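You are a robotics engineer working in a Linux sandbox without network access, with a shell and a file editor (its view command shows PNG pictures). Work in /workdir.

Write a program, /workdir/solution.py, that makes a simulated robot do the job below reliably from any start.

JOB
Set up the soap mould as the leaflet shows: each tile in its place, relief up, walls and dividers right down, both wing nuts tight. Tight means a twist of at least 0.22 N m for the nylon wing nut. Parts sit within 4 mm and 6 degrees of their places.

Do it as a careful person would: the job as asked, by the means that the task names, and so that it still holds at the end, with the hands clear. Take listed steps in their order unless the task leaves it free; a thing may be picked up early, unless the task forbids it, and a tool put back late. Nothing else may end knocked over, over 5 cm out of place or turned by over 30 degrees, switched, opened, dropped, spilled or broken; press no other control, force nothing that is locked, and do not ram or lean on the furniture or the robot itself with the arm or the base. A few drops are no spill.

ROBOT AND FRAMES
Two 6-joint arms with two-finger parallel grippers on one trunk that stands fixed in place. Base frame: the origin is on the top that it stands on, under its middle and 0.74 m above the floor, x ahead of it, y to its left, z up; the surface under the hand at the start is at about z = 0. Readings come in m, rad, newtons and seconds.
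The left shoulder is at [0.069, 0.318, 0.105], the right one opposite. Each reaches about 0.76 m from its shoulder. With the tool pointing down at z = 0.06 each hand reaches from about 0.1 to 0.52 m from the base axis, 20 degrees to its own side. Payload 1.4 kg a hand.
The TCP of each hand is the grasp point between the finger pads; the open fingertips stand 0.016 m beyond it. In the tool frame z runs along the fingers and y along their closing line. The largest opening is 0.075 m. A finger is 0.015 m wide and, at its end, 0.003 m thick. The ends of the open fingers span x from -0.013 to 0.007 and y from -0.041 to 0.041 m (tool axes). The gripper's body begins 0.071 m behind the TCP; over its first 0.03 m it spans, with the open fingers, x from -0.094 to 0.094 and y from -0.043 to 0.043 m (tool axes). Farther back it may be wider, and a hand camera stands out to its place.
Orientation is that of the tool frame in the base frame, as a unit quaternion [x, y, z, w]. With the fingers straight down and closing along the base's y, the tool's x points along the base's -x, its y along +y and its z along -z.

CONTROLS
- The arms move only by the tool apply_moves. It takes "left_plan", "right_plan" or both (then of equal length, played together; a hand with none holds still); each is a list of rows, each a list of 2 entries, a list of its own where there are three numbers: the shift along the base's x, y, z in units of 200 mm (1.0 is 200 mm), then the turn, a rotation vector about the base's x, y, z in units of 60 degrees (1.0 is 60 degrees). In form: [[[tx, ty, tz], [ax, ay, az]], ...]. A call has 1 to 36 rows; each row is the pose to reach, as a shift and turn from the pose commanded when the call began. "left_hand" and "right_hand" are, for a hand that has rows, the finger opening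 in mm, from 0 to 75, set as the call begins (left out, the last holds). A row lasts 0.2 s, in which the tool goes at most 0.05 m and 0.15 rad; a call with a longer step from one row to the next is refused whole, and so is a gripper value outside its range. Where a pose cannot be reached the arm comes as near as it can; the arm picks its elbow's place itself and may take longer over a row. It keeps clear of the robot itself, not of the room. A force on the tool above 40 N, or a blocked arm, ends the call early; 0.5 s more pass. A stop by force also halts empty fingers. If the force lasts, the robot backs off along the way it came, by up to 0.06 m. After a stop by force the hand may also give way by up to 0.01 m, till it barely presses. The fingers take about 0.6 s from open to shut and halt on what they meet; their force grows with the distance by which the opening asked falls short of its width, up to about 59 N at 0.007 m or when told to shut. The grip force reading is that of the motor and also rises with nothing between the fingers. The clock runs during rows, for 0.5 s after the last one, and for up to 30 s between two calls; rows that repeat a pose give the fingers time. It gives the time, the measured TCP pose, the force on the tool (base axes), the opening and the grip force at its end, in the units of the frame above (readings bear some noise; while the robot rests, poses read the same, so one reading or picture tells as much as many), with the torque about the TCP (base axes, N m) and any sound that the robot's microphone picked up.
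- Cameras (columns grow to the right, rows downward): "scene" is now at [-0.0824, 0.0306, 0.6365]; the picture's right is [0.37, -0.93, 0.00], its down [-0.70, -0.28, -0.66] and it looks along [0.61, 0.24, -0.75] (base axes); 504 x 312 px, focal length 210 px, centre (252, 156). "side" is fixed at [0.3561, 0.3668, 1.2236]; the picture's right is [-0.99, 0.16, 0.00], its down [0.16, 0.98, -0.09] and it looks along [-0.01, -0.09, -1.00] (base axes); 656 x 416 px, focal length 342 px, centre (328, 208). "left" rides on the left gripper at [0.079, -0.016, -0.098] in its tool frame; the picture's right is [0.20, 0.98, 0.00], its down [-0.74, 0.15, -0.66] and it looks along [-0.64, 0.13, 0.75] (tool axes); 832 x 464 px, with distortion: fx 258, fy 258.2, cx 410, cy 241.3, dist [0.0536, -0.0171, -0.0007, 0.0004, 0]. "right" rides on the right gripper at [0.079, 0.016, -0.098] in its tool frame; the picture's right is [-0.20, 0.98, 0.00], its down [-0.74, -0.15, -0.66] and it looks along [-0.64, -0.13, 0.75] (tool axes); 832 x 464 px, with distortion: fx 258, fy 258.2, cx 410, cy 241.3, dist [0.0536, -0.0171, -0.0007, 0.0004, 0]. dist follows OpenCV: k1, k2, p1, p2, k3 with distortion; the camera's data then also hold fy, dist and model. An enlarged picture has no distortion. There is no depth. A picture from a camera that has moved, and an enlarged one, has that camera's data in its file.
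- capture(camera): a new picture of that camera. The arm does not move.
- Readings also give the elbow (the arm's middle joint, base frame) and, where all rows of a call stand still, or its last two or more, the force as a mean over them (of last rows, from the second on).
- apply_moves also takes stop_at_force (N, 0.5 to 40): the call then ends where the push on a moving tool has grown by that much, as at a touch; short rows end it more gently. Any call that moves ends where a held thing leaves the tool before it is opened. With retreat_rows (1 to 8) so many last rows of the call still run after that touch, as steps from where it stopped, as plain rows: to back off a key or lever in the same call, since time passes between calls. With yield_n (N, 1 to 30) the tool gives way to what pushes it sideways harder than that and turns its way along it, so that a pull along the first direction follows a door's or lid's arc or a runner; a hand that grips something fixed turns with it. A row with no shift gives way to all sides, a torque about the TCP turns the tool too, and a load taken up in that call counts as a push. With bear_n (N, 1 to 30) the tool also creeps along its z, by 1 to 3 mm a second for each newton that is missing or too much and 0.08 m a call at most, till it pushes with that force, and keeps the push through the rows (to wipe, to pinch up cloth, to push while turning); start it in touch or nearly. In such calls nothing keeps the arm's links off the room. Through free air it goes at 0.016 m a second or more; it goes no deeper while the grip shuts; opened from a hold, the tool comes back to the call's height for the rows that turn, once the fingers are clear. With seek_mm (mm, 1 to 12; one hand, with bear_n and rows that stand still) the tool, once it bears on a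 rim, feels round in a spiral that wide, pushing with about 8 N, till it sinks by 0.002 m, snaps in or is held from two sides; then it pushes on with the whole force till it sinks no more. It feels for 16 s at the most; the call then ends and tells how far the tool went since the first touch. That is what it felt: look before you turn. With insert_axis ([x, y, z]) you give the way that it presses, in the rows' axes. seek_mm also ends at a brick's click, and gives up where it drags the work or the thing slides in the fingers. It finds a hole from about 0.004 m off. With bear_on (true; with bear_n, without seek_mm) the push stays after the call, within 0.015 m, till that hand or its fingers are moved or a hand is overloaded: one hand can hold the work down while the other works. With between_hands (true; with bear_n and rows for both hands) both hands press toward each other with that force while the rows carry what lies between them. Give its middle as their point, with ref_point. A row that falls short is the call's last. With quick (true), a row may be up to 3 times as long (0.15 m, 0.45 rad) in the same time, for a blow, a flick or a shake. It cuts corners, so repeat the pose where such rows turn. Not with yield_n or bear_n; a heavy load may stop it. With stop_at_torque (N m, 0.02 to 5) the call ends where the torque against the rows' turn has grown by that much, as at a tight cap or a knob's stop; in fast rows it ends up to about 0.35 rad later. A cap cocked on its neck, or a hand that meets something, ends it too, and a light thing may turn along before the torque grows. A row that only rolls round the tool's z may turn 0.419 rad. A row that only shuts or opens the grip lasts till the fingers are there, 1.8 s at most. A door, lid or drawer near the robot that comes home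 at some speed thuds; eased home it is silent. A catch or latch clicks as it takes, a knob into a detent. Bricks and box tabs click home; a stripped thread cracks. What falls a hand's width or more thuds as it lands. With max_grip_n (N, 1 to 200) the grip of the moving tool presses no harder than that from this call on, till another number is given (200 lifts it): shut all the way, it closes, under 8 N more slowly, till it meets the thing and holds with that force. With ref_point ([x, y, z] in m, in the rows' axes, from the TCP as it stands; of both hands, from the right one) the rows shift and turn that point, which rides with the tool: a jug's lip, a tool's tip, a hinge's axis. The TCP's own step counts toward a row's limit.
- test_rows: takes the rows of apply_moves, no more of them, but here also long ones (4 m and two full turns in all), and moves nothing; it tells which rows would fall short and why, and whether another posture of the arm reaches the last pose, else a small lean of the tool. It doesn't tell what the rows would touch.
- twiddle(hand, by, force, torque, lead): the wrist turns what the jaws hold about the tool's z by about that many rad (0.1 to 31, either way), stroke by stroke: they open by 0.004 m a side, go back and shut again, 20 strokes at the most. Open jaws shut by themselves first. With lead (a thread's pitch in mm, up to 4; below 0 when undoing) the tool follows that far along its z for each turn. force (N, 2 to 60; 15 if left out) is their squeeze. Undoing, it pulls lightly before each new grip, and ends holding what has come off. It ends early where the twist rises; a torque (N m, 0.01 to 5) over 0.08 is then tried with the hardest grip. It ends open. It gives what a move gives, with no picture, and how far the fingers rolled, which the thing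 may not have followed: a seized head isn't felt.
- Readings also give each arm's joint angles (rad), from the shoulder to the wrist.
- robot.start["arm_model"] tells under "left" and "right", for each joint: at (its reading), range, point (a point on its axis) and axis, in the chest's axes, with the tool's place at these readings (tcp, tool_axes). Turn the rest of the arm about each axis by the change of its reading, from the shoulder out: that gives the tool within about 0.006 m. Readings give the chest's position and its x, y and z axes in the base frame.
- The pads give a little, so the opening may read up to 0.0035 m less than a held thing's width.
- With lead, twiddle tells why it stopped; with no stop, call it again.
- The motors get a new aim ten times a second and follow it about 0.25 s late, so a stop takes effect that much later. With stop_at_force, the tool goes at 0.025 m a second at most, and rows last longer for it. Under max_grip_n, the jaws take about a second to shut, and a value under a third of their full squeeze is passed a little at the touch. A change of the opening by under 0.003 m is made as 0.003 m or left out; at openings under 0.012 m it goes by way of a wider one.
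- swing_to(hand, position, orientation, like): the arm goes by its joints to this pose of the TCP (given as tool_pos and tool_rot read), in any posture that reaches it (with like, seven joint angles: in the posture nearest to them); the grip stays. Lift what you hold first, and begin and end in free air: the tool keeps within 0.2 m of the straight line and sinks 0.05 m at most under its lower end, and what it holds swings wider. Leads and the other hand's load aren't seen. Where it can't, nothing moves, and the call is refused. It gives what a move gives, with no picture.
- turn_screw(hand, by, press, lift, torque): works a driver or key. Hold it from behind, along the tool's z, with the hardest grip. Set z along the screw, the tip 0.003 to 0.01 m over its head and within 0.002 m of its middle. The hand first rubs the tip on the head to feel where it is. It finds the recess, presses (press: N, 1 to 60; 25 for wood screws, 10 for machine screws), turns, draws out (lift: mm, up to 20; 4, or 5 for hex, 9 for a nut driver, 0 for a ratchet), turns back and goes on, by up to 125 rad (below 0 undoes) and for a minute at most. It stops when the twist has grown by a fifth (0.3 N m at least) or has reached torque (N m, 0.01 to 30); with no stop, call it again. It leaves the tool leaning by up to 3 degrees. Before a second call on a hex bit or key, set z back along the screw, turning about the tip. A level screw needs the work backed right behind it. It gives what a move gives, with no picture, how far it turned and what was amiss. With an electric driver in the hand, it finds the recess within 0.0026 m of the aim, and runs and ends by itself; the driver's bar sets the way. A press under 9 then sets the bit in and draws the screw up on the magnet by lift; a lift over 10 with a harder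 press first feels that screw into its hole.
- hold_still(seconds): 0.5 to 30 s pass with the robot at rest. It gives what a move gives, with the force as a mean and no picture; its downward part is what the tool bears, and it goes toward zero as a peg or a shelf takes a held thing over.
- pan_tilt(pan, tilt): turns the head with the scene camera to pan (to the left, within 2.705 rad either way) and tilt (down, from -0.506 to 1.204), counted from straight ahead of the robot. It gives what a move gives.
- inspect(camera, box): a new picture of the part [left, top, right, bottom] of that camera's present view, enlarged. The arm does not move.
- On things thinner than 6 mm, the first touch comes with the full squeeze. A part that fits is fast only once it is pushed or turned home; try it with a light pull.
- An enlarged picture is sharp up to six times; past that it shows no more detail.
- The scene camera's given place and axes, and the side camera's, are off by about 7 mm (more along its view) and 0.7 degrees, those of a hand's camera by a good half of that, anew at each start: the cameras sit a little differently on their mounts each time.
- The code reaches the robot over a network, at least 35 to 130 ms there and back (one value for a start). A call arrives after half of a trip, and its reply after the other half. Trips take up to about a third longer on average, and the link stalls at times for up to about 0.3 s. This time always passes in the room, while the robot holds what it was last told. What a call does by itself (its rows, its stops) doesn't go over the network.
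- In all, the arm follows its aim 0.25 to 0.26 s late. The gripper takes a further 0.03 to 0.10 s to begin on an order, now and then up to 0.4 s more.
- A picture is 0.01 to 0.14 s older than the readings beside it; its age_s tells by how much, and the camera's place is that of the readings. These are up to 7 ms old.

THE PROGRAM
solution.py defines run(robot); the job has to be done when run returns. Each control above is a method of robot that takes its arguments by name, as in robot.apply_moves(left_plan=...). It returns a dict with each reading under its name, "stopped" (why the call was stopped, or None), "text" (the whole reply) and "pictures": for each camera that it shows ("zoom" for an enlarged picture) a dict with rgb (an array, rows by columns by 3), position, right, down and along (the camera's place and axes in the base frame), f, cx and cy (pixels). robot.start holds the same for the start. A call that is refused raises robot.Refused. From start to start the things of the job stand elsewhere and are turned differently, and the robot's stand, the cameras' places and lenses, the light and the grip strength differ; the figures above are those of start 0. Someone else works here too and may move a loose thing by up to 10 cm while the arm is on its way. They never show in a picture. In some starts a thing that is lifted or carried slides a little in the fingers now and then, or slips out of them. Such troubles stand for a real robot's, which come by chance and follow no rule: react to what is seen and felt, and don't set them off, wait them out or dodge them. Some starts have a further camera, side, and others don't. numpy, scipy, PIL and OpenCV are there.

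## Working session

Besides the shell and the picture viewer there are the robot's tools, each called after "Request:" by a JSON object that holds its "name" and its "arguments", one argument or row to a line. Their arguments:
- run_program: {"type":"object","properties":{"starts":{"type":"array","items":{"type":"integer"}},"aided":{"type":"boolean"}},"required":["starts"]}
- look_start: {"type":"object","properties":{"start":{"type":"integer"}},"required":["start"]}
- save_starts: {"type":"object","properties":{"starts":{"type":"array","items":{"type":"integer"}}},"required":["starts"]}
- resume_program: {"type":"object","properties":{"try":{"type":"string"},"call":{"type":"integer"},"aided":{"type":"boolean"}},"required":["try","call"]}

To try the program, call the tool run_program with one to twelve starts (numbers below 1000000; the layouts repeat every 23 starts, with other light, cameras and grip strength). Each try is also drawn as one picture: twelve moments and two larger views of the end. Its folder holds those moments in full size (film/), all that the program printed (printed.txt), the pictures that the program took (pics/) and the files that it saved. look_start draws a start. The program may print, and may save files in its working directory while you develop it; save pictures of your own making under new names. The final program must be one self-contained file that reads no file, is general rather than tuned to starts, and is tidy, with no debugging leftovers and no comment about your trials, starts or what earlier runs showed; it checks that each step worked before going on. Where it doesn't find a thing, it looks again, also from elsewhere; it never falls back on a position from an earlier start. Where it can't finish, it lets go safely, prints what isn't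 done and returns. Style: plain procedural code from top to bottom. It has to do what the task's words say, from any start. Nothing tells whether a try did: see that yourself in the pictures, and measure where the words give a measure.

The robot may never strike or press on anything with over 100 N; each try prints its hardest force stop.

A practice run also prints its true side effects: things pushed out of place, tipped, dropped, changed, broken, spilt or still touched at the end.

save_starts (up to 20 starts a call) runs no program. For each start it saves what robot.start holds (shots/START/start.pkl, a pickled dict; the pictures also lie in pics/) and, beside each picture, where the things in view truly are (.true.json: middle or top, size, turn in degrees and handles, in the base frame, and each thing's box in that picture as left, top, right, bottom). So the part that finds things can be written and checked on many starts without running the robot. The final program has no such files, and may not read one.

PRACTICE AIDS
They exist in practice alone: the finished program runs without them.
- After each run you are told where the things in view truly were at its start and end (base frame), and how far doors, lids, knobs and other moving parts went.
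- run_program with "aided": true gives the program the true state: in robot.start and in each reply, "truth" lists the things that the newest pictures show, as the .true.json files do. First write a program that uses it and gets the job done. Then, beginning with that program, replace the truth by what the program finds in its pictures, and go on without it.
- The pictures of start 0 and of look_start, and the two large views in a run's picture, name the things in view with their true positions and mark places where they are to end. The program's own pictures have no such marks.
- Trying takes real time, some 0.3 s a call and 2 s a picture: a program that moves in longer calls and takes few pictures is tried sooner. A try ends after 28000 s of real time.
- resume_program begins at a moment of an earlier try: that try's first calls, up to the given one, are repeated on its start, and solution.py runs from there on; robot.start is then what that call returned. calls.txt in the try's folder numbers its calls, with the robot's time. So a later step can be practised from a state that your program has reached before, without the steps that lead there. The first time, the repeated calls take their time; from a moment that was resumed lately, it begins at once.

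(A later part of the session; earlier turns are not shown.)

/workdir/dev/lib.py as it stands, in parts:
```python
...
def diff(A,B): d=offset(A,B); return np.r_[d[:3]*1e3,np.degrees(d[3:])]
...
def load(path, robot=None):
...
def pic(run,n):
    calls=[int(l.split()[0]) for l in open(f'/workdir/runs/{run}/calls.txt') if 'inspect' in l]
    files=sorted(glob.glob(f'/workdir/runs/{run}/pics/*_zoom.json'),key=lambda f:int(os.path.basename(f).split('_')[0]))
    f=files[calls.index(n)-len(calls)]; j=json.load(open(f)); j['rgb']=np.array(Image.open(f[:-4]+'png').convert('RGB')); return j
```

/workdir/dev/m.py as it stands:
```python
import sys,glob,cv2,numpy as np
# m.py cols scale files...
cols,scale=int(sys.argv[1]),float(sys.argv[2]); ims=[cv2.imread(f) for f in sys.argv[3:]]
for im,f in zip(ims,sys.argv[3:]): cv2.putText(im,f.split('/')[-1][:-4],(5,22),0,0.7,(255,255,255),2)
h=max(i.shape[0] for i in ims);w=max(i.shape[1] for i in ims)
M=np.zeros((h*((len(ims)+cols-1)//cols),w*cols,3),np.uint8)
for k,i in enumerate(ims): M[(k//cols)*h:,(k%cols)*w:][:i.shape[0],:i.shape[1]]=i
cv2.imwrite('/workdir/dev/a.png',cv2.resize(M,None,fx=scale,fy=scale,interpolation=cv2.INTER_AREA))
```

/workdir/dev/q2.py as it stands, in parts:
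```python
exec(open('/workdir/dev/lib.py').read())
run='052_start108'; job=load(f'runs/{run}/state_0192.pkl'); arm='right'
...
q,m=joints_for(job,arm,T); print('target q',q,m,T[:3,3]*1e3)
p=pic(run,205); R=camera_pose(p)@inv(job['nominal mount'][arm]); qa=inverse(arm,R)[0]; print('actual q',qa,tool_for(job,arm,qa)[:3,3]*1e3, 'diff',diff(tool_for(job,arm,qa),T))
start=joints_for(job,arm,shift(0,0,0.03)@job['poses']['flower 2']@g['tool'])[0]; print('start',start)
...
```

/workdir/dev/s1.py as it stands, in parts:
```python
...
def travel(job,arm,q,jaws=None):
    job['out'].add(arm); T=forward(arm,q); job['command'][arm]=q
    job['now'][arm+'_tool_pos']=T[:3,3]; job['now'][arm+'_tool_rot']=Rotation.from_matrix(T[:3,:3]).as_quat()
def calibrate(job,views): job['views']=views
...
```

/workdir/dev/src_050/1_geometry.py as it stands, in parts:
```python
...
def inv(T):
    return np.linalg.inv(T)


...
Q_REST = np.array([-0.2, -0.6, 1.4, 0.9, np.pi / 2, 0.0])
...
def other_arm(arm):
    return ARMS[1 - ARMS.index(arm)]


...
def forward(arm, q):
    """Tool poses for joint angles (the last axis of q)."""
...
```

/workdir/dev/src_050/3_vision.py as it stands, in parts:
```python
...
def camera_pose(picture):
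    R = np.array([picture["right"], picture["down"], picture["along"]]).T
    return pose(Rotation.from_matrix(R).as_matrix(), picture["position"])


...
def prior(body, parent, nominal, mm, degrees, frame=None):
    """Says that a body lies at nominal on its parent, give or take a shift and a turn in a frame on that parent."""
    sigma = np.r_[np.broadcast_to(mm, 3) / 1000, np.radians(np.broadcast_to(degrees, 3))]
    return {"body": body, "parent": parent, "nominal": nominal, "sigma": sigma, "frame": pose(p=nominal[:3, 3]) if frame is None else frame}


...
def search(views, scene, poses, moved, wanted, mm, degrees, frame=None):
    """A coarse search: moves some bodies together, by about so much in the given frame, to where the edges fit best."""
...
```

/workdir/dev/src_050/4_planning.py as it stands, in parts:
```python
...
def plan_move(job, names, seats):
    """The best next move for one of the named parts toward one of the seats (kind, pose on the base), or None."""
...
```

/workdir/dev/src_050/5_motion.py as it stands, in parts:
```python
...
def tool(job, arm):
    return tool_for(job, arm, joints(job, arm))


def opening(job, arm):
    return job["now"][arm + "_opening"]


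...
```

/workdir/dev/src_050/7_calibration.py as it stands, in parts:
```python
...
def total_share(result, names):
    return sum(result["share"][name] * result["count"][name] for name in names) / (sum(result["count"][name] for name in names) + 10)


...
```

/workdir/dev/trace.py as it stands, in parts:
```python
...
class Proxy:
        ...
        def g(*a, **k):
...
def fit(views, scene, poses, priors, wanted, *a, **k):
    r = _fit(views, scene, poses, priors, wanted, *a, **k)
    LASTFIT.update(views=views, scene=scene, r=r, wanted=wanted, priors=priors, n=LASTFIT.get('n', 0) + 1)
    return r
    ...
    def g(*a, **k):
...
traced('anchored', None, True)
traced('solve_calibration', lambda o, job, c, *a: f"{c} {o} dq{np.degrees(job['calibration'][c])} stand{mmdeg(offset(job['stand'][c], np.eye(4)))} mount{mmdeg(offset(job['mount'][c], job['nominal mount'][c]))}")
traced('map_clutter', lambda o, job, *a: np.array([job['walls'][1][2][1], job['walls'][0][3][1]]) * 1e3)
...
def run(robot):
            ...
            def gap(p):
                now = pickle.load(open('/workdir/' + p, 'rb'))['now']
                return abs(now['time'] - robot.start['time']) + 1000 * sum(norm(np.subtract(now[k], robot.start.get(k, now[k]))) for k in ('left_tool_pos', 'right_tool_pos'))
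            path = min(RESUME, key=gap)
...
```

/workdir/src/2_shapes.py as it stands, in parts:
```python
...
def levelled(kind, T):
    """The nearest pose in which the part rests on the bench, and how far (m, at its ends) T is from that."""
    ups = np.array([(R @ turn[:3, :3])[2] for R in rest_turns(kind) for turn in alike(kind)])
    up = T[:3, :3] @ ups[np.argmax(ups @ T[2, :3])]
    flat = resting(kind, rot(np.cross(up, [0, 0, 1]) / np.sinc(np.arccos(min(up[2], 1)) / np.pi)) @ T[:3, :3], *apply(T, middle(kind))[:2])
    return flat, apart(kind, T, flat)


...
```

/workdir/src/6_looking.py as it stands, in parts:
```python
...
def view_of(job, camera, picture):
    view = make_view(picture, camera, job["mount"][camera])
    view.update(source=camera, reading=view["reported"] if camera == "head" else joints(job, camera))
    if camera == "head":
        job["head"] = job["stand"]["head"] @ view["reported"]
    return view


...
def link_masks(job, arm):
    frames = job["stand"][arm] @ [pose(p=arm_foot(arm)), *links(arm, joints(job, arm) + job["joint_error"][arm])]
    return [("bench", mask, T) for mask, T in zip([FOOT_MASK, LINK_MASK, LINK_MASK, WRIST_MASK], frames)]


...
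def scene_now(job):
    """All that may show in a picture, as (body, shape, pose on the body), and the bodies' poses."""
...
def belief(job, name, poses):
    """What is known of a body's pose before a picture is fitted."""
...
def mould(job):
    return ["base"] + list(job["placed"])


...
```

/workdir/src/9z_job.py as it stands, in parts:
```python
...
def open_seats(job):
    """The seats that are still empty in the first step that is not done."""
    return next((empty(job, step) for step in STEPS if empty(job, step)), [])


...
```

```bash
cd /workdir; grep -E '^(320|330|337|351|386|397) .*fit' runs/052_start103/trace.txt; python dev/m.py 1 0.8 runs/052_start103/fit_0330_locate.jpg runs/052_start103/fit_0337_locate.jpg runs/052_start103/fit_0386_locate.jpg
```

```text
320 fit locate x1 left 0.85/1906 [-0.5 -0.2 0. 0.1 -0.2 0.1] | wall 1 0.88/524 [-0.3 -0.3 -0.8 0.3 0.1 -0.1]
320 misfit wall [0.8 -0.5] [0.3 0.3 -0.8 -0.3 -0.1 -0.1]
330 fit locate x1 left 0.83/1486 [-0.1 0.7 0.1 -0.1 0.2 0.4] | base 0.76/276 [-3.2 0.6 0. -0.1 -0.1 -0.1] | flower 1 0.83/164 [0. -2.2 0.2 0.8 0.3 0. ] | wall 2 0.85/319 [0.2 -0.4 -1.3 0.7 0. 0.4]
330 misfit wall [6.9 35.3] [4.8 -4.7 33.9 -0.6 -0.5 0.1]
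337 fit locate x1 left 0.87/1308 [-1.1 0.1 1.3 -0.1 0.3 0. ] | wall 2 0.80/328 [-0.4 -0.3 0. 0.2 -0.7 0.1]
337 misfit wall [2.3 11.2] [-1.6 1. 10.6 -0.2 -0.2 0.1]
351 fit locate x1 left 0.87/1372 [-0.6 -0.5 -0.2 -0.1 0.1 -0.1] | wall 2 0.79/329 [0. -0.2 -0.1 0.2 0. 0.1]
351 misfit wall [5.8 11.5] [-5. -2.1 7.5 -1.1 1.6 -0.3]
386 fit locate x1 left 0.77/1671 [-0.9 -0.3 -0.9 0.3 0.2 -0.5] | wall 2 0.82/279 [0.2 -0.9 1.2 0.8 0.4 0.3]
386 misfit wall [2.5 2.3] [0.2 -0.9 1.2 0.8 0.4 0.3]
397 fit locate x1 right 0.87/2035 [-0.8 -0.6 -1. 0.1 0.3 0. ] | base 0.93/618 [3.2 -0.3 0. 0. 0. 0.3] | block 1 0.71/168 [0.4 0. -0.3 -0.1 0.1 -0.1]
397 misfit block [7.3 93.5] [3.2 -5.7 92.8 -0.8 -0.2 -1. ]
```

View /workdir/dev/a.png

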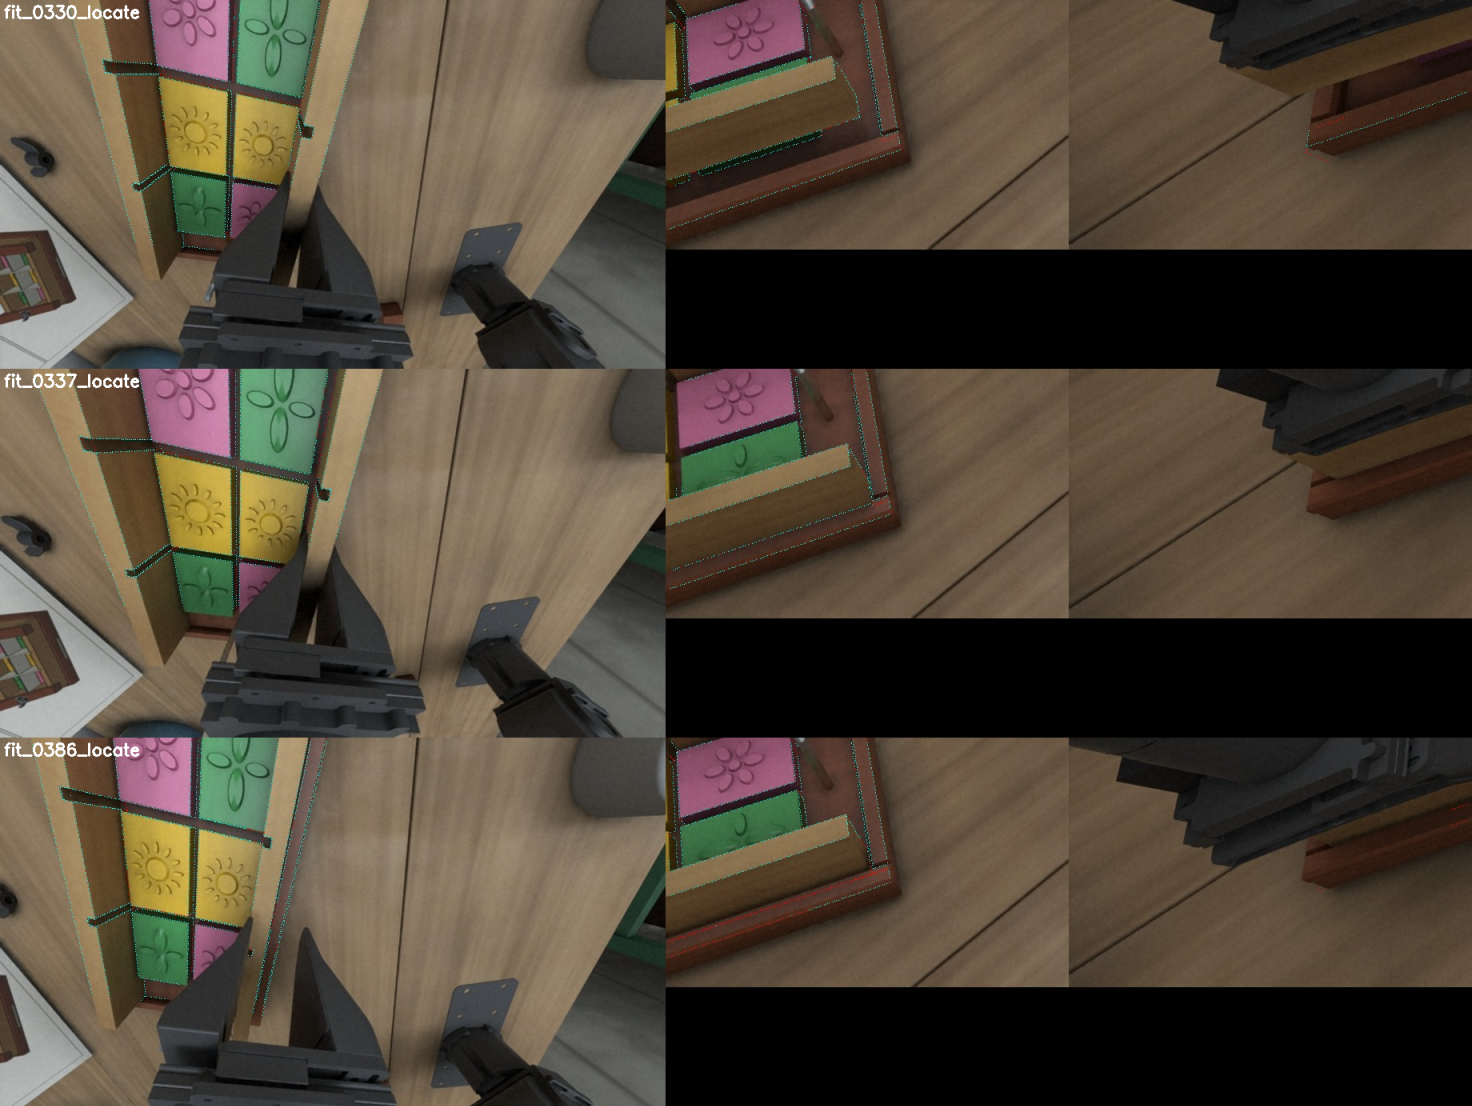

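```bash
cd /workdir; cat > dev/q3.py <<'EOF'
exec(open('/workdir/dev/lib.py').read())
def setup(run,state,name,calls,gi=None,width=None):
    job=load(f'runs/{run}/state_{state:04d}.pkl'); kind=job['kind'][name]
    plan=plan_move(job,[name],open_seats(job)); g=plan['grasp']; arm=g['arm']
    ps=[pic(run,c) for c in calls]
    R=camera_pose(ps[0])@inv(job['nominal mount'][arm])
    job['now'].update({arm+'_tool_pos':R[:3,3],arm+'_tool_rot':Rotation.from_matrix(R[:3,:3]).as_quat(),arm+'_opening':g['width']-0.0005})
    o=other_arm(arm); T=forward(o,Q_REST); job['now'].update({o+'_tool_pos':T[:3,3],o+'_tool_rot':Rotation.from_matrix(T[:3,:3]).as_quat()})
    job['joint_error'][arm]=job['calibration'][arm]
    job['held']=dict(g,name=name,in_hand=inv(g['tool']),checked=False,setbacks=0)
    job['poses'][name]=tool(job,arm)@job['held']['in_hand']
    views=[view_of(job,c,p) for c,p in zip([arm]+['head']*3,ps)]
    return job,arm,plan,views
job,arm,plan,views=setup('052_start103',320,'wall 2',[328,329,330]); name='wall 2'; goal=plan['goal']; held=True
scene,before=scene_now(job)
bodies=[o for o in mould(job) if o!=name]+[name]
def rep(tag,r): print(tag,f"{total_share(r,bodies[:-1]):.2f} base {r['share']['base']:.2f} part {r['share'][name]:.2f}",'base',diff(r['poses']['base'],before['base']),'hand',diff(r['poses'][arm],before[arm]),'head',diff(r['poses']['head'],before['head']),'rel',diff(inv(r['poses']['base'])@r['poses'][name],inv(job['poses']['base'])@goal))
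for tight in (0,1):
  priors=[belief(job,b,before) for b in [arm,'head']+bodies]
  if tight: priors[2]=prior('base',None,levelled('base',before['base'])[0],(0.5,0.5,0.2),(0.15,0.15,0.2)); priors[0]=prior(arm,None,before[arm],2,1)
  for spread in (0,1,3,6):
    poses=before
    if spread:
        poses = search(views[:1], scene, poses, [arm] + [name] * held, set(bodies[:-1]), 1.5 * spread, 0.2 * spread, frame=goal)
        poses = search(views, scene, poses, [name], {name}, np.multiply(spread, (2, 0.3, 2) if held else 1.5), np.multiply(spread, (0.5, 2.5, 0.5) if held else 1.5), frame=poses[arm] if held else None)
    rep(spread,fit(views,scene,poses,priors,set(bodies)))
EOF
python dev/q3.py
```

```text
0 0.82 base 0.76 part 0.84 base [-3.63  0.    0.01 -0.16 -0.04 -0.16] hand [ 0.68  1.52  0.16 -0.17  0.21  0.41] head [-0.16 -0.43 -0.47 -0.    0.1  -0.09] rel [ 4.82 -4.75 33.94 -0.6  -0.54  0.08]
1 0.82 base 0.76 part 0.83 base [-3.59  0.02  0.01 -0.17 -0.04 -0.17] hand [ 0.75  1.56  0.09 -0.17  0.2   0.41] head [-0.18 -0.44 -0.41  0.    0.1  -0.09] rel [ 4.82 -4.75 33.94 -0.59 -0.58  0.1 ]
3 0.82 base 0.75 part 0.84 base [-3.6   0.02  0.01 -0.17 -0.04 -0.17] hand [ 0.74  1.55  0.08 -0.16  0.2   0.41] head [-0.17 -0.44 -0.43  0.    0.1  -0.09] rel [ 4.81 -4.76 33.91 -0.6  -0.56  0.09]
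6 0.82 base 0.77 part 0.84 base [-3.58  0.02  0.01 -0.17 -0.04 -0.17] hand [ 0.77  1.56  0.05 -0.17  0.2   0.41] head [-0.18 -0.44 -0.4   0.    0.1  -0.09] rel [ 4.82 -4.76 33.92 -0.6  -0.58  0.1 ]
0 0.83 base 0.81 part 0.81 base [-0.69  0.04  0.03 -0.14 -0.11 -0.1 ] hand [ 3.46  1.48  0.16 -0.21  0.17  0.56] head [ 1.07 -0.4  -0.76 -0.03 -0.04 -0.05] rel [ 4.91 -4.79 33.87 -0.68 -0.61  0.13]
1 0.82 base 0.78 part 0.81 base [-0.66  0.05  0.02 -0.16 -0.13 -0.11] hand [ 3.44  1.53  0.11 -0.23  0.14  0.54] head [ 1.01 -0.43 -0.6  -0.03 -0.03 -0.05] rel [ 4.88 -4.74 33.96 -0.63 -0.6   0.13]
3 0.83 base 0.81 part 0.82 base [-0.7   0.03  0.04 -0.13 -0.12 -0.1 ] hand [ 3.43  1.48  0.17 -0.21  0.15  0.53] head [ 1.1  -0.39 -0.78 -0.03 -0.03 -0.05] rel [ 4.89 -4.77 33.89 -0.66 -0.58  0.11]
6 0.83 base 0.80 part 0.82 base [-0.68  0.04  0.03 -0.14 -0.11 -0.1 ] hand [ 3.41  1.49  0.14 -0.23  0.15  0.56] head [ 1.06 -0.4  -0.73 -0.03 -0.04 -0.05] rel [ 4.89 -4.74 33.93 -0.66 -0.61  0.13]
```

```bash
cd /workdir; ls; ls dev; ls runs | tail -15; wc -l src/*; cat dev/build.sh
```

```text
dev
pics
runs
shots
solution.py
src
start0
a.png
b.png
basic.py
build.sh
bundle.py
cal1.py
cal2.py
cal2_25.pkl
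cal2_35.pkl
cal3.py
dbg.py
e1.py
e2.py
e3.py
ed.py
exp1.py
exp2.py
exp3.py
exp4.py
exp5.py
exp6.py
exp7.py
exp8.py
exp9.py
g1.py
g2.py
geo1.py
geo2.pkl
geo2.py
geo3.py
geo4.py
geo5.pkl
geo5.py
geo6.py
h1.py
kin.py
kin0.py
lay.py
layouts.json
lib.py
lm.py
m.py
mont.py
n1.py
nut1.py
nut2.py
nut3.py
nut4.py
nut5.py
nutx.py
off1.py
off2.py
off3.py
p1.py
p2.py
p3.py
p4.py
p5.py
p6.py
q1.py
q2.py
q3.py
r1.py
rack.py
s1.py
s2.py
s_all.sh
scene_m0.png
scene_m1.png
snap.py
src_018
src_034
src_044
src_045b
src_050
st.py
st2.py
stat.py
state_0698.pkl
t.py
tr.sh
trace.py
vision.py
x.py
x_cleat.py
x_flip.py
048_start96
049_start101
050_start52
051_start102
051_start103
051_start105
051_start106
051_start107
051_start108
052_start102
052_start103
052_start105
052_start106
052_start107
052_start108
   158 src/1_geometry.py
   181 src/2_shapes.py
   250 src/3_vision.py
   475 src/4_planning.py
   185 src/5_motion.py
   371 src/6_looking.py
   126 src/7_calibration.py
   136 src/7z_fallen.py
   299 src/8_handling.py
   144 src/9_nuts.py
   203 src/9z_job.py
  2528 total
#!/bin/bash
# build.sh [final | "STATE.pkl STATE.pkl ..." [extra.py]]
cd /workdir
if [ "$1" = final ]; then cat src/[0-9]*.py > solution.py
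else (cat src/[0-9]*.py; echo "RESUME = '$1'.split()"; cat dev/trace.py $2) > solution.py; fi
python -c "import ast;ast.parse(open('/workdir/solution.py').read())" && wc -l solution.py
```

```bash
cd /workdir; cat src/8_handling.py
```

```text
# ---------------------------------------------------------------- taking and placing

def yaw_spread(kind, mm):
    return np.degrees(mm / 1000 / norm(SHAPES[kind]["box"][1, :2]))


def sight(job, arm, name):
    """Fits a part that is about to be taken, and where the hand truly is, to a picture from that hand."""
    kind = job["kind"][name]
    view = look(job, arm, outline(job, name, margin=0.012))
    scene, before = scene_now(job)
    frame, roll = pose(rz(heading(before[name])), before[name][:3, 3]), 12 if lies_flat(kind, before[name]) else 0.3
    tries = []
    for mm in (3, 1.5, 8):
        if job["held"]:
            poses = search([view], scene, before, [name], {name}, mm, 0.7 * mm)
            lying = prior(name, None, poses[name], 4, 3)
        else:
            poses = search([view], scene, before, [name], {name}, (mm, mm, 1), (0.3, roll, yaw_spread(kind, mm * 0.7)), frame)
            poses[name] = right_way_round([view], scene, poses, name, kind)
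            rise = apply(before[name], middle(kind))[2] - apply(poses[name], middle(kind))[2]
            lying = belief(job, name, dict(poses, **{name: shift(0, 0, rise) @ poses[name]}))
        result = fit([view], scene, poses, [belief(job, arm, poses), lying], {name})
        tries.append((shows(job, result, name), result))
        if tries[-1][0] > 0.7:
            break
    merit, result = best_of(tries)
    if merit > (0.5 if kind == "nut" else 0.4):
        return adopt(job, result, [name], arm)
    raise Setback(f"the {kind} is not where it was seen")


def grip(job, name, grasp):
    """Brings the open fingers around a part that has just been sighted, and shuts them on it."""
    kind, arm, T = job["kind"][name], grasp["arm"], job["poses"][name]
    target = as_gripped(kind, T) @ grasp["tool"]
    low = lies_flat(kind, T) or outline(job, name)[:, 2].max() < 0.008
    if low:
        line_up(job, arm, shift(0, 0, 0.008) @ target, target[None, :3, 3], 0.001)
        lower(job, arm, shift(0, 0, -0.004) @ target)
    else:
        near = target @ shift(0, 0, -0.02)
        line_up(job, arm, near, near[None, :3, 3], 0.0012, target[:3, 2])
        reach(job, arm, target, step=0.006, stop_at_force=18)
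        for _ in range(2):
            error = offset(target, tool(job, arm))[:3]
            if max(abs(error[2]), abs(error @ target[:3, 2])) > 0.0015:
                reach(job, arm, target, step=0.006, stop_at_force=18)
    if norm(offset(target, tool(job, arm))[:3] * [1, 1, 0.65 if low else 1]) > 0.005:
        raise Setback(f"the fingers do not get around the {kind}")
    set_jaws(job, arm, 0)
    width, rough = opening(job, arm), grasp["index"] is None
    if width < 0.001 or not (rough or -0.005 < width - grasp["width"] < 0.002):
        raise Setback(f"the fingers shut to {width * 1000:.1f} mm on the {kind}")
    slip = offset(inv(tool(job, arm)) @ target, np.eye(4)) * [1, 0, 1, 0, 1, 0]
    in_hand = inv(tool(job, arm)) @ T if rough else nudged(np.eye(4), slip) @ inv(grasp["tool"])
    job["held"] = dict(grasp, name=name, in_hand=in_hand, checked=False, setbacks=0, **{"least opening": max(width - 0.008, width / 3) * (0.15 if rough else 1)})


def pick(job, plan):
    """Takes the part and lifts it, unless it is a wall that needs just a push. Gives False if it lies so differently that a new plan is needed."""
    name, grasp = plan["name"], plan["grasp"]
    kind, arm, planned = job["kind"][name], grasp["arm"], job["poses"][name]
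    target = as_gripped(kind, planned) @ grasp["tool"]
    travel_to(job, arm, target @ BACK_OFF, jaws_for(arm, target, grasp["width"], obstacles(job, [name])))
    job["doubted"].add(name)
    if on_mould(job, name):
        locate(job, arm, name, planned)
    else:
        sight(job, arm, name)
    if apart(kind, planned, job["poses"][name]) < 0.008:
        grip(job, name, grasp)
    job["doubted"].remove(name)
    if not job["held"]:
        return False
    if kind == "wall" and "seat" in plan and sits_in(job, name, plan["seat"], 0.002):
        return True
    lift = 0.03
    if on_mould(job, name):
        lift = np.clip(STUD_TOP / 1000 - outline(job, name)[:, 2].min(), lift, ENTRY[kind] + 0.01 + lift * (kind in TILES + ("nut",)))
    stopped = glide(job, arm, [shift(0, 0, lift) @ tool(job, arm)], step=0.01)
    if stopped:
        raise Setback(f"lifting the {kind} was stopped: {stopped}")
    return True


def on_mould(job, name):
    """Whether some of a part lies over the mould's base."""
    points = apply(inv(job["poses"]["base"]) @ job["poses"][name], SHAPES[job["kind"][name]]["points"])
    return (np.abs(points[:, :2]) < SHAPES["base"]["box"][1, :2] - 0.003).all(1).any()


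def hand_over(job, plan):
    """Holds the part out, has the other hand take it, and lets go."""
    name, given, grasp = plan["name"], job["held"], plan["next grasp"]
    giver, taker, back = given["arm"], grasp["arm"], shift(0, 0, -HAND_OVER_BACK)
    travel_to(job, giver, plan["goal"] @ inv(given["in_hand"]))
    travel_to(job, taker, job["poses"][name] @ grasp["tool"] @ back, grasp["width"] + HAND_OVER_GAP)
    sight(job, taker, name)
    grip(job, name, grasp)
    set_jaws(job, giver, given["width"] + HAND_OVER_GAP)
    glide(job, giver, [aim(job, giver) @ back], step=0.008)
    rest(job, giver)


def locate(job, arm, name, goal):
    """Fits the hand, the mould and a part that is held or has just been put down to pictures from the hand and the head."""
    held = job["held"] is not None
    scene, before = scene_now(job)
    points = np.vstack([outline(job, name, goal, 0.012), outline(job, name, before[name])])
    face(job, np.vstack([outline(job, "base"), points]))
    along = (points - goal[:3, 3]) @ goal[:3, 0]
    groups = [points[along < 0], points[along > 0]] if np.ptp(along) > 0.2 else [points]
    views = [look(job, arm, points)] + [look(job, "head", group) for group in groups]
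    if job["kind"][name] == "nut":
        views.append(look(job, arm, outline(job, "base")))
    scene, before = scene_now(job)
    bodies = [other for other in mould(job) if other != name] + [name]
    priors = [belief(job, body, before) for body in [arm, "head"] + bodies]
    tries = []
    for spread in (0, 1, 3, 6):
        poses = before
        if spread:
            poses = search(views[:1], scene, poses, [arm] + [name] * held, set(bodies[:-1]), 1.5 * spread, 0.2 * spread, frame=goal)
            poses = search(views, scene, poses, [name], {name}, np.multiply(spread, (2, 0.3, 2) if held else 1.5),
                           np.multiply(spread, (0.5, 2.5, 0.5) if held else 1.5), frame=poses[arm] if held else None)
        result = fit(views, scene, poses, priors, set(bodies))
        tries.append((min(shows(job, result, name), total_share(result, bodies[:-1])) - 0.01 * spread, result))
        if tries[-1][0] > (0.6 if spread else 0.7):
            break
    merit, result = best_of(tries)
    if merit < 0.4:
        raise Setback(f"the {job['kind'][name]} or the mould is not where it should be")
    adopt(job, result, bodies, arm)


def placed_of(job, kind):
    return [job["poses"][name] for name in job["placed"] if job["kind"][name] == kind]


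def wall_faces(job, goal):
    """For each wall, how far to the side of an end block's seat its inner face stands."""
    ends = [(k * STUD_X / 1000, -0.007, 0.025) for k in (-1, 1)]
    return {name: min(apply(inv(goal) @ job["poses"][name], ends), key=norm)[1] for name in job["placed"] if job["kind"][name] == "wall"}


def aimed(job, goal, kind, T):
    """Where to take a part that is at T and goes to goal, allowing for how the walls, grooves and slots that take it truly stand."""
    if kind == "block" and T[2, 3] - goal[2, 3] < ENTRY[kind] - 0.003:
        return goal @ shift(0, np.clip(1.5 * sum(wall_faces(job, goal).values()), -0.0015, 0.0015), 0)
    if kind not in DIVIDERS:
        return goal
    to_goal = inv(goal)
    if kind == "long divider":
        ends = np.array([apply(to_goal @ T, (-0.0125, 0, 0.04)) for T in placed_of(job, "block")])
        along = np.clip(np.mean([(to_goal @ T)[0, 3] for T in placed_of(job, "wall")]) - ends[:, 0].mean(), -0.0005, 0.0005) + ends[:, 0].mean()
    else:
        def nearest(T, y):
            return min(apply(to_goal @ T, [(k * GROOVE_X / 1000, y, 0.04) for k in (-1, 1)]), key=lambda p: abs(p[1]))
        slot = nearest(placed_of(job, "long divider")[0], 0)
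        ends, along = np.array([nearest(T, -0.0045) for T in placed_of(job, "wall")] + [slot]), slot[0]
    slope, across = np.polyfit(ends[:, 0], ends[:, 1], 1)
    return goal @ pose(rz(slope), (along, across, 0))


def scrub(job, arm, kind, size):
    """Rubs and rocks the held part, along and across itself, while it bears lightly on what it has caught on."""
    start, t = aim(job, arm), np.arange(1, 37) / 36
    T, half = start @ job["held"]["in_hand"], SHAPES[kind]["box"][1, :2]
    long, short, up = T[:3, half.argmax()], T[:3, half.argmin()], np.array([0, 0, 1])
    rock, swivel = np.cross(up, long) * 0.6 * (kind != "nut") / max(half.max(), 0.05), up * 0.5 / max(half.max(), 0.08)
    phases = 2 * np.pi * np.outer(t, (3, 3, 4, 2.5)) + [0, np.pi / 2, 0, 0]
    waves = size * np.minimum(4 * np.minimum(t, 1 - t), 1)[:, None] * np.sin(phases)
    rows = [pose(p=a * long + c * short) @ turned(start, rot(b * rock + d * swivel), apply(T, middle(kind))) for a, b, c, d in waves]
    play(job, arm, joints_for(job, arm, np.array(rows))[0])


def let_go(job):
    """Opens the fingers and draws them back along their length."""
    held = job["held"]
    name, arm = held["name"], held["arm"]
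    T = tool(job, arm)
    job["poses"][name], job["held"] = T @ held["in_hand"], None
    job["doubted"].add(name)
    set_jaws(job, arm, jaws_for(arm, T, held["width"], obstacles(job, [name])))
    glide(job, arm, [aim(job, arm) @ BACK_OFF], step=0.008)


def misfit(kind, T, goal):
    """How far a part's corners lie beside, and above, where they would be at the goal."""
    corners = corners_of(SHAPES[kind]["box"])
    gap = apply(T, corners) - apply(nearest_alike(kind, goal, T), corners)
    return norm(gap[:, :2]).max(), gap[:, 2].max()


def next_stop(kind, top):
    """The height at which to look whether the part has got past the next edge."""
    ahead = [height for height in CATCHES[kind] if top > height - 0.0045]
    return max(min(ahead[0], top) - 0.006, 0) if ahead and kind != "wall" else 0


def work_in(job, arm, name, on_base):
    """Brings the held part from over its seat right down into it, edge by edge, and tries again where it catches."""
    kind, rng = job["kind"][name], np.random.default_rng(job["setbacks"])
    stop, trim, misses, jams, unsure = None, None, 0, 0, True
    while misses < 10:
        if unsure:
            locate(job, arm, name, job["poses"]["base"] @ on_base)
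            job["held"]["checked"] = True
        T = tool(job, arm) @ job["held"]["in_hand"]
        goal = aimed(job, job["poses"]["base"] @ on_base, kind, T)
        target, top = goal @ inv(job["held"]["in_hand"]), misfit(kind, T, goal)[1]
        beside = stop is not None and norm(offset(T, goal)[:2]) > (0.003 if kind == "nut" else 0.006)
        caught = beside or (stop is not None and top > stop + 0.004)
        past_last_edge = top < CATCHES[kind][-1] - 0.0005 and norm(offset(T, goal)[:2]) < (0.0015 if kind == "nut" else 0.003)
        if stop == 0 and (not caught or misses >= 2 and past_last_edge):
            return
        on_walls = caught and kind == "block" and abs(top - CATCHES[kind][1]) < 0.005
        misses, jams = misses + caught, jams + on_walls
        if jams == 3:
            faces = wall_faces(job, job["poses"]["base"] @ on_base)
            del job["placed"][min(faces, key=lambda wall: abs(faces[wall]))]
            raise Setback("a wall stands too far in for the end block")
        if caught and misses % 2 and not (beside or on_walls):
            scrub(job, arm, kind, 0.003 if kind == "nut" else 0.006)
        else:
            if caught or stop is None:
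                lift = 0.008 + beside * max(ENTRY[kind] - top, 0)
                top = ENTRY[kind] + 0.004 if beside else top
                over = shift(0, 0, min(top + 0.002, ENTRY[kind]) + 0.004)
                target = pose(p=np.r_[rng.normal(size=2) * 0.0006 * (misses > 2), 0]) @ target
                if caught:
                    glide(job, arm, [nudged(shift(0, 0, lift) @ tool(job, arm), trim)], step=0.006)
                bore_first = kind in ("block", "cleat", "nut") and top > ENTRY[kind] - 0.004
                feet = apply(over @ goal, corners_of(SHAPES[kind]["box"] * [1, 1, 0]) * (not bore_first))
                line_up(job, arm, over @ target, feet, 0.0005 if kind in DIVIDERS + ("nut",) else 0.0008, trim=trim)
                trim = lag(job, arm)
            stop = next_stop(kind, top)
        above = lower(job, arm, shift(0, 0, stop - 0.002 * (stop == 0)) @ target, press=2.5 if kind == "nut" else 4)
        unsure = above > 0.003 + 0.002 * (stop == 0) or kind in DIVIDERS + ("wall", "nut")
    raise Setback(f"the {kind} does not go in")


def push_outward(job, arm, name, seat):
    """Sets a wall that is down right against the base's rim, to leave room for the end blocks."""
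    for push in (0.009, 0.011, 0.013):
        goal, T = job["poses"]["base"] @ seat, tool(job, arm)
        wall = nearest_alike("wall", T @ job["held"]["in_hand"], goal)
        if push > 0.01 and apply(inv(goal) @ wall, [(-0.13, 0, 0), (0.13, 0, 0)])[:, 1].min() > -0.0005:
            return
        square = turned(T, rz(heading(goal @ inv(wall))), T[:3, 3])
        eased = nudged(shift(0, 0, 0.003) @ square, job["hanging"]["lag"])
        glide(job, arm, [eased, pose(p=push * goal[:3, 1]) @ eased], step=0.003)
        if lower(job, arm, pose(p=0.003 * goal[:3, 1] - [0, 0, 0.001]) @ square) > 0.0035:
            work_in(job, arm, name, inv(job["poses"]["base"]) @ nearest_alike("wall", goal, T @ job["held"]["in_hand"]))
        locate(job, arm, name, goal)


def put_in(job, plan):
    name, arm, seat = plan["name"], plan["grasp"]["arm"], plan["seat"]
    kind, on_base = job["kind"][name], inv(job["poses"]["base"]) @ plan["goal"]
    if kind != "wall" or not sits_in(job, name, seat, 0.002):
        clear_of_studs = shift(-0.1 * seat[0, 3] * (kind in TILES), 0, ENTRY[kind] + (0.032 if kind == "long divider" else 0.018))
        travel_to(job, arm, job["poses"]["base"] @ clear_of_studs @ on_base @ inv(job["held"]["in_hand"]))
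        work_in(job, arm, name, on_base)
    if kind == "wall":
        push_outward(job, arm, name, seat)
    ease_off(job, arm, 0.003 * (kind == "wall") * (job["poses"]["base"] @ seat)[:3, 1])
    let_go(job)
    job["placed"][name], job["poses"][name] = seat, job["poses"]["base"] @ on_base
    if kind != "nut":
        locate(job, arm, name, job["poses"][name])
        if not sits_in(job, name, seat):
            raise Setback(f"the {kind} is not right down in its place")
    job["doubted"].remove(name)
    job["failed"].pop(kind, None)


def sits_in(job, name, seat, slack=0.0):
    kind, T = job["kind"][name], inv(job["poses"]["base"]) @ job["poses"][name]
    if kind == "nut":
        return norm(offset(T, seat)[:2]) < 0.005 and T[2, 2] > 0.9 and abs(T[2, 3] - seat[2, 3]) < 0.01
    beside, above = misfit(kind, T, seat)
    return beside < 0.0035 + slack and above < 0.0025 + slack


def put_down(job, plan):
    """Stands the held part on the bench, to take it again in another way."""
    name, arm = plan["name"], plan["grasp"]["arm"]
    target = plan["goal"] @ inv(job["held"]["in_hand"])
    travel_to(job, arm, shift(0, 0, 0.025) @ target)
    line_up(job, arm, shift(0, 0, 0.012) @ target, target[None, :3, 3], 0.002)
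    lower(job, arm, shift(0, 0, -0.002) @ target, press=2.5)
    ease_off(job, arm)
    let_go(job)
    job["poses"][name] = levelled(job["kind"][name], job["poses"][name])[0]
    if "rough" not in plan:
        job["doubted"].remove(name)
```

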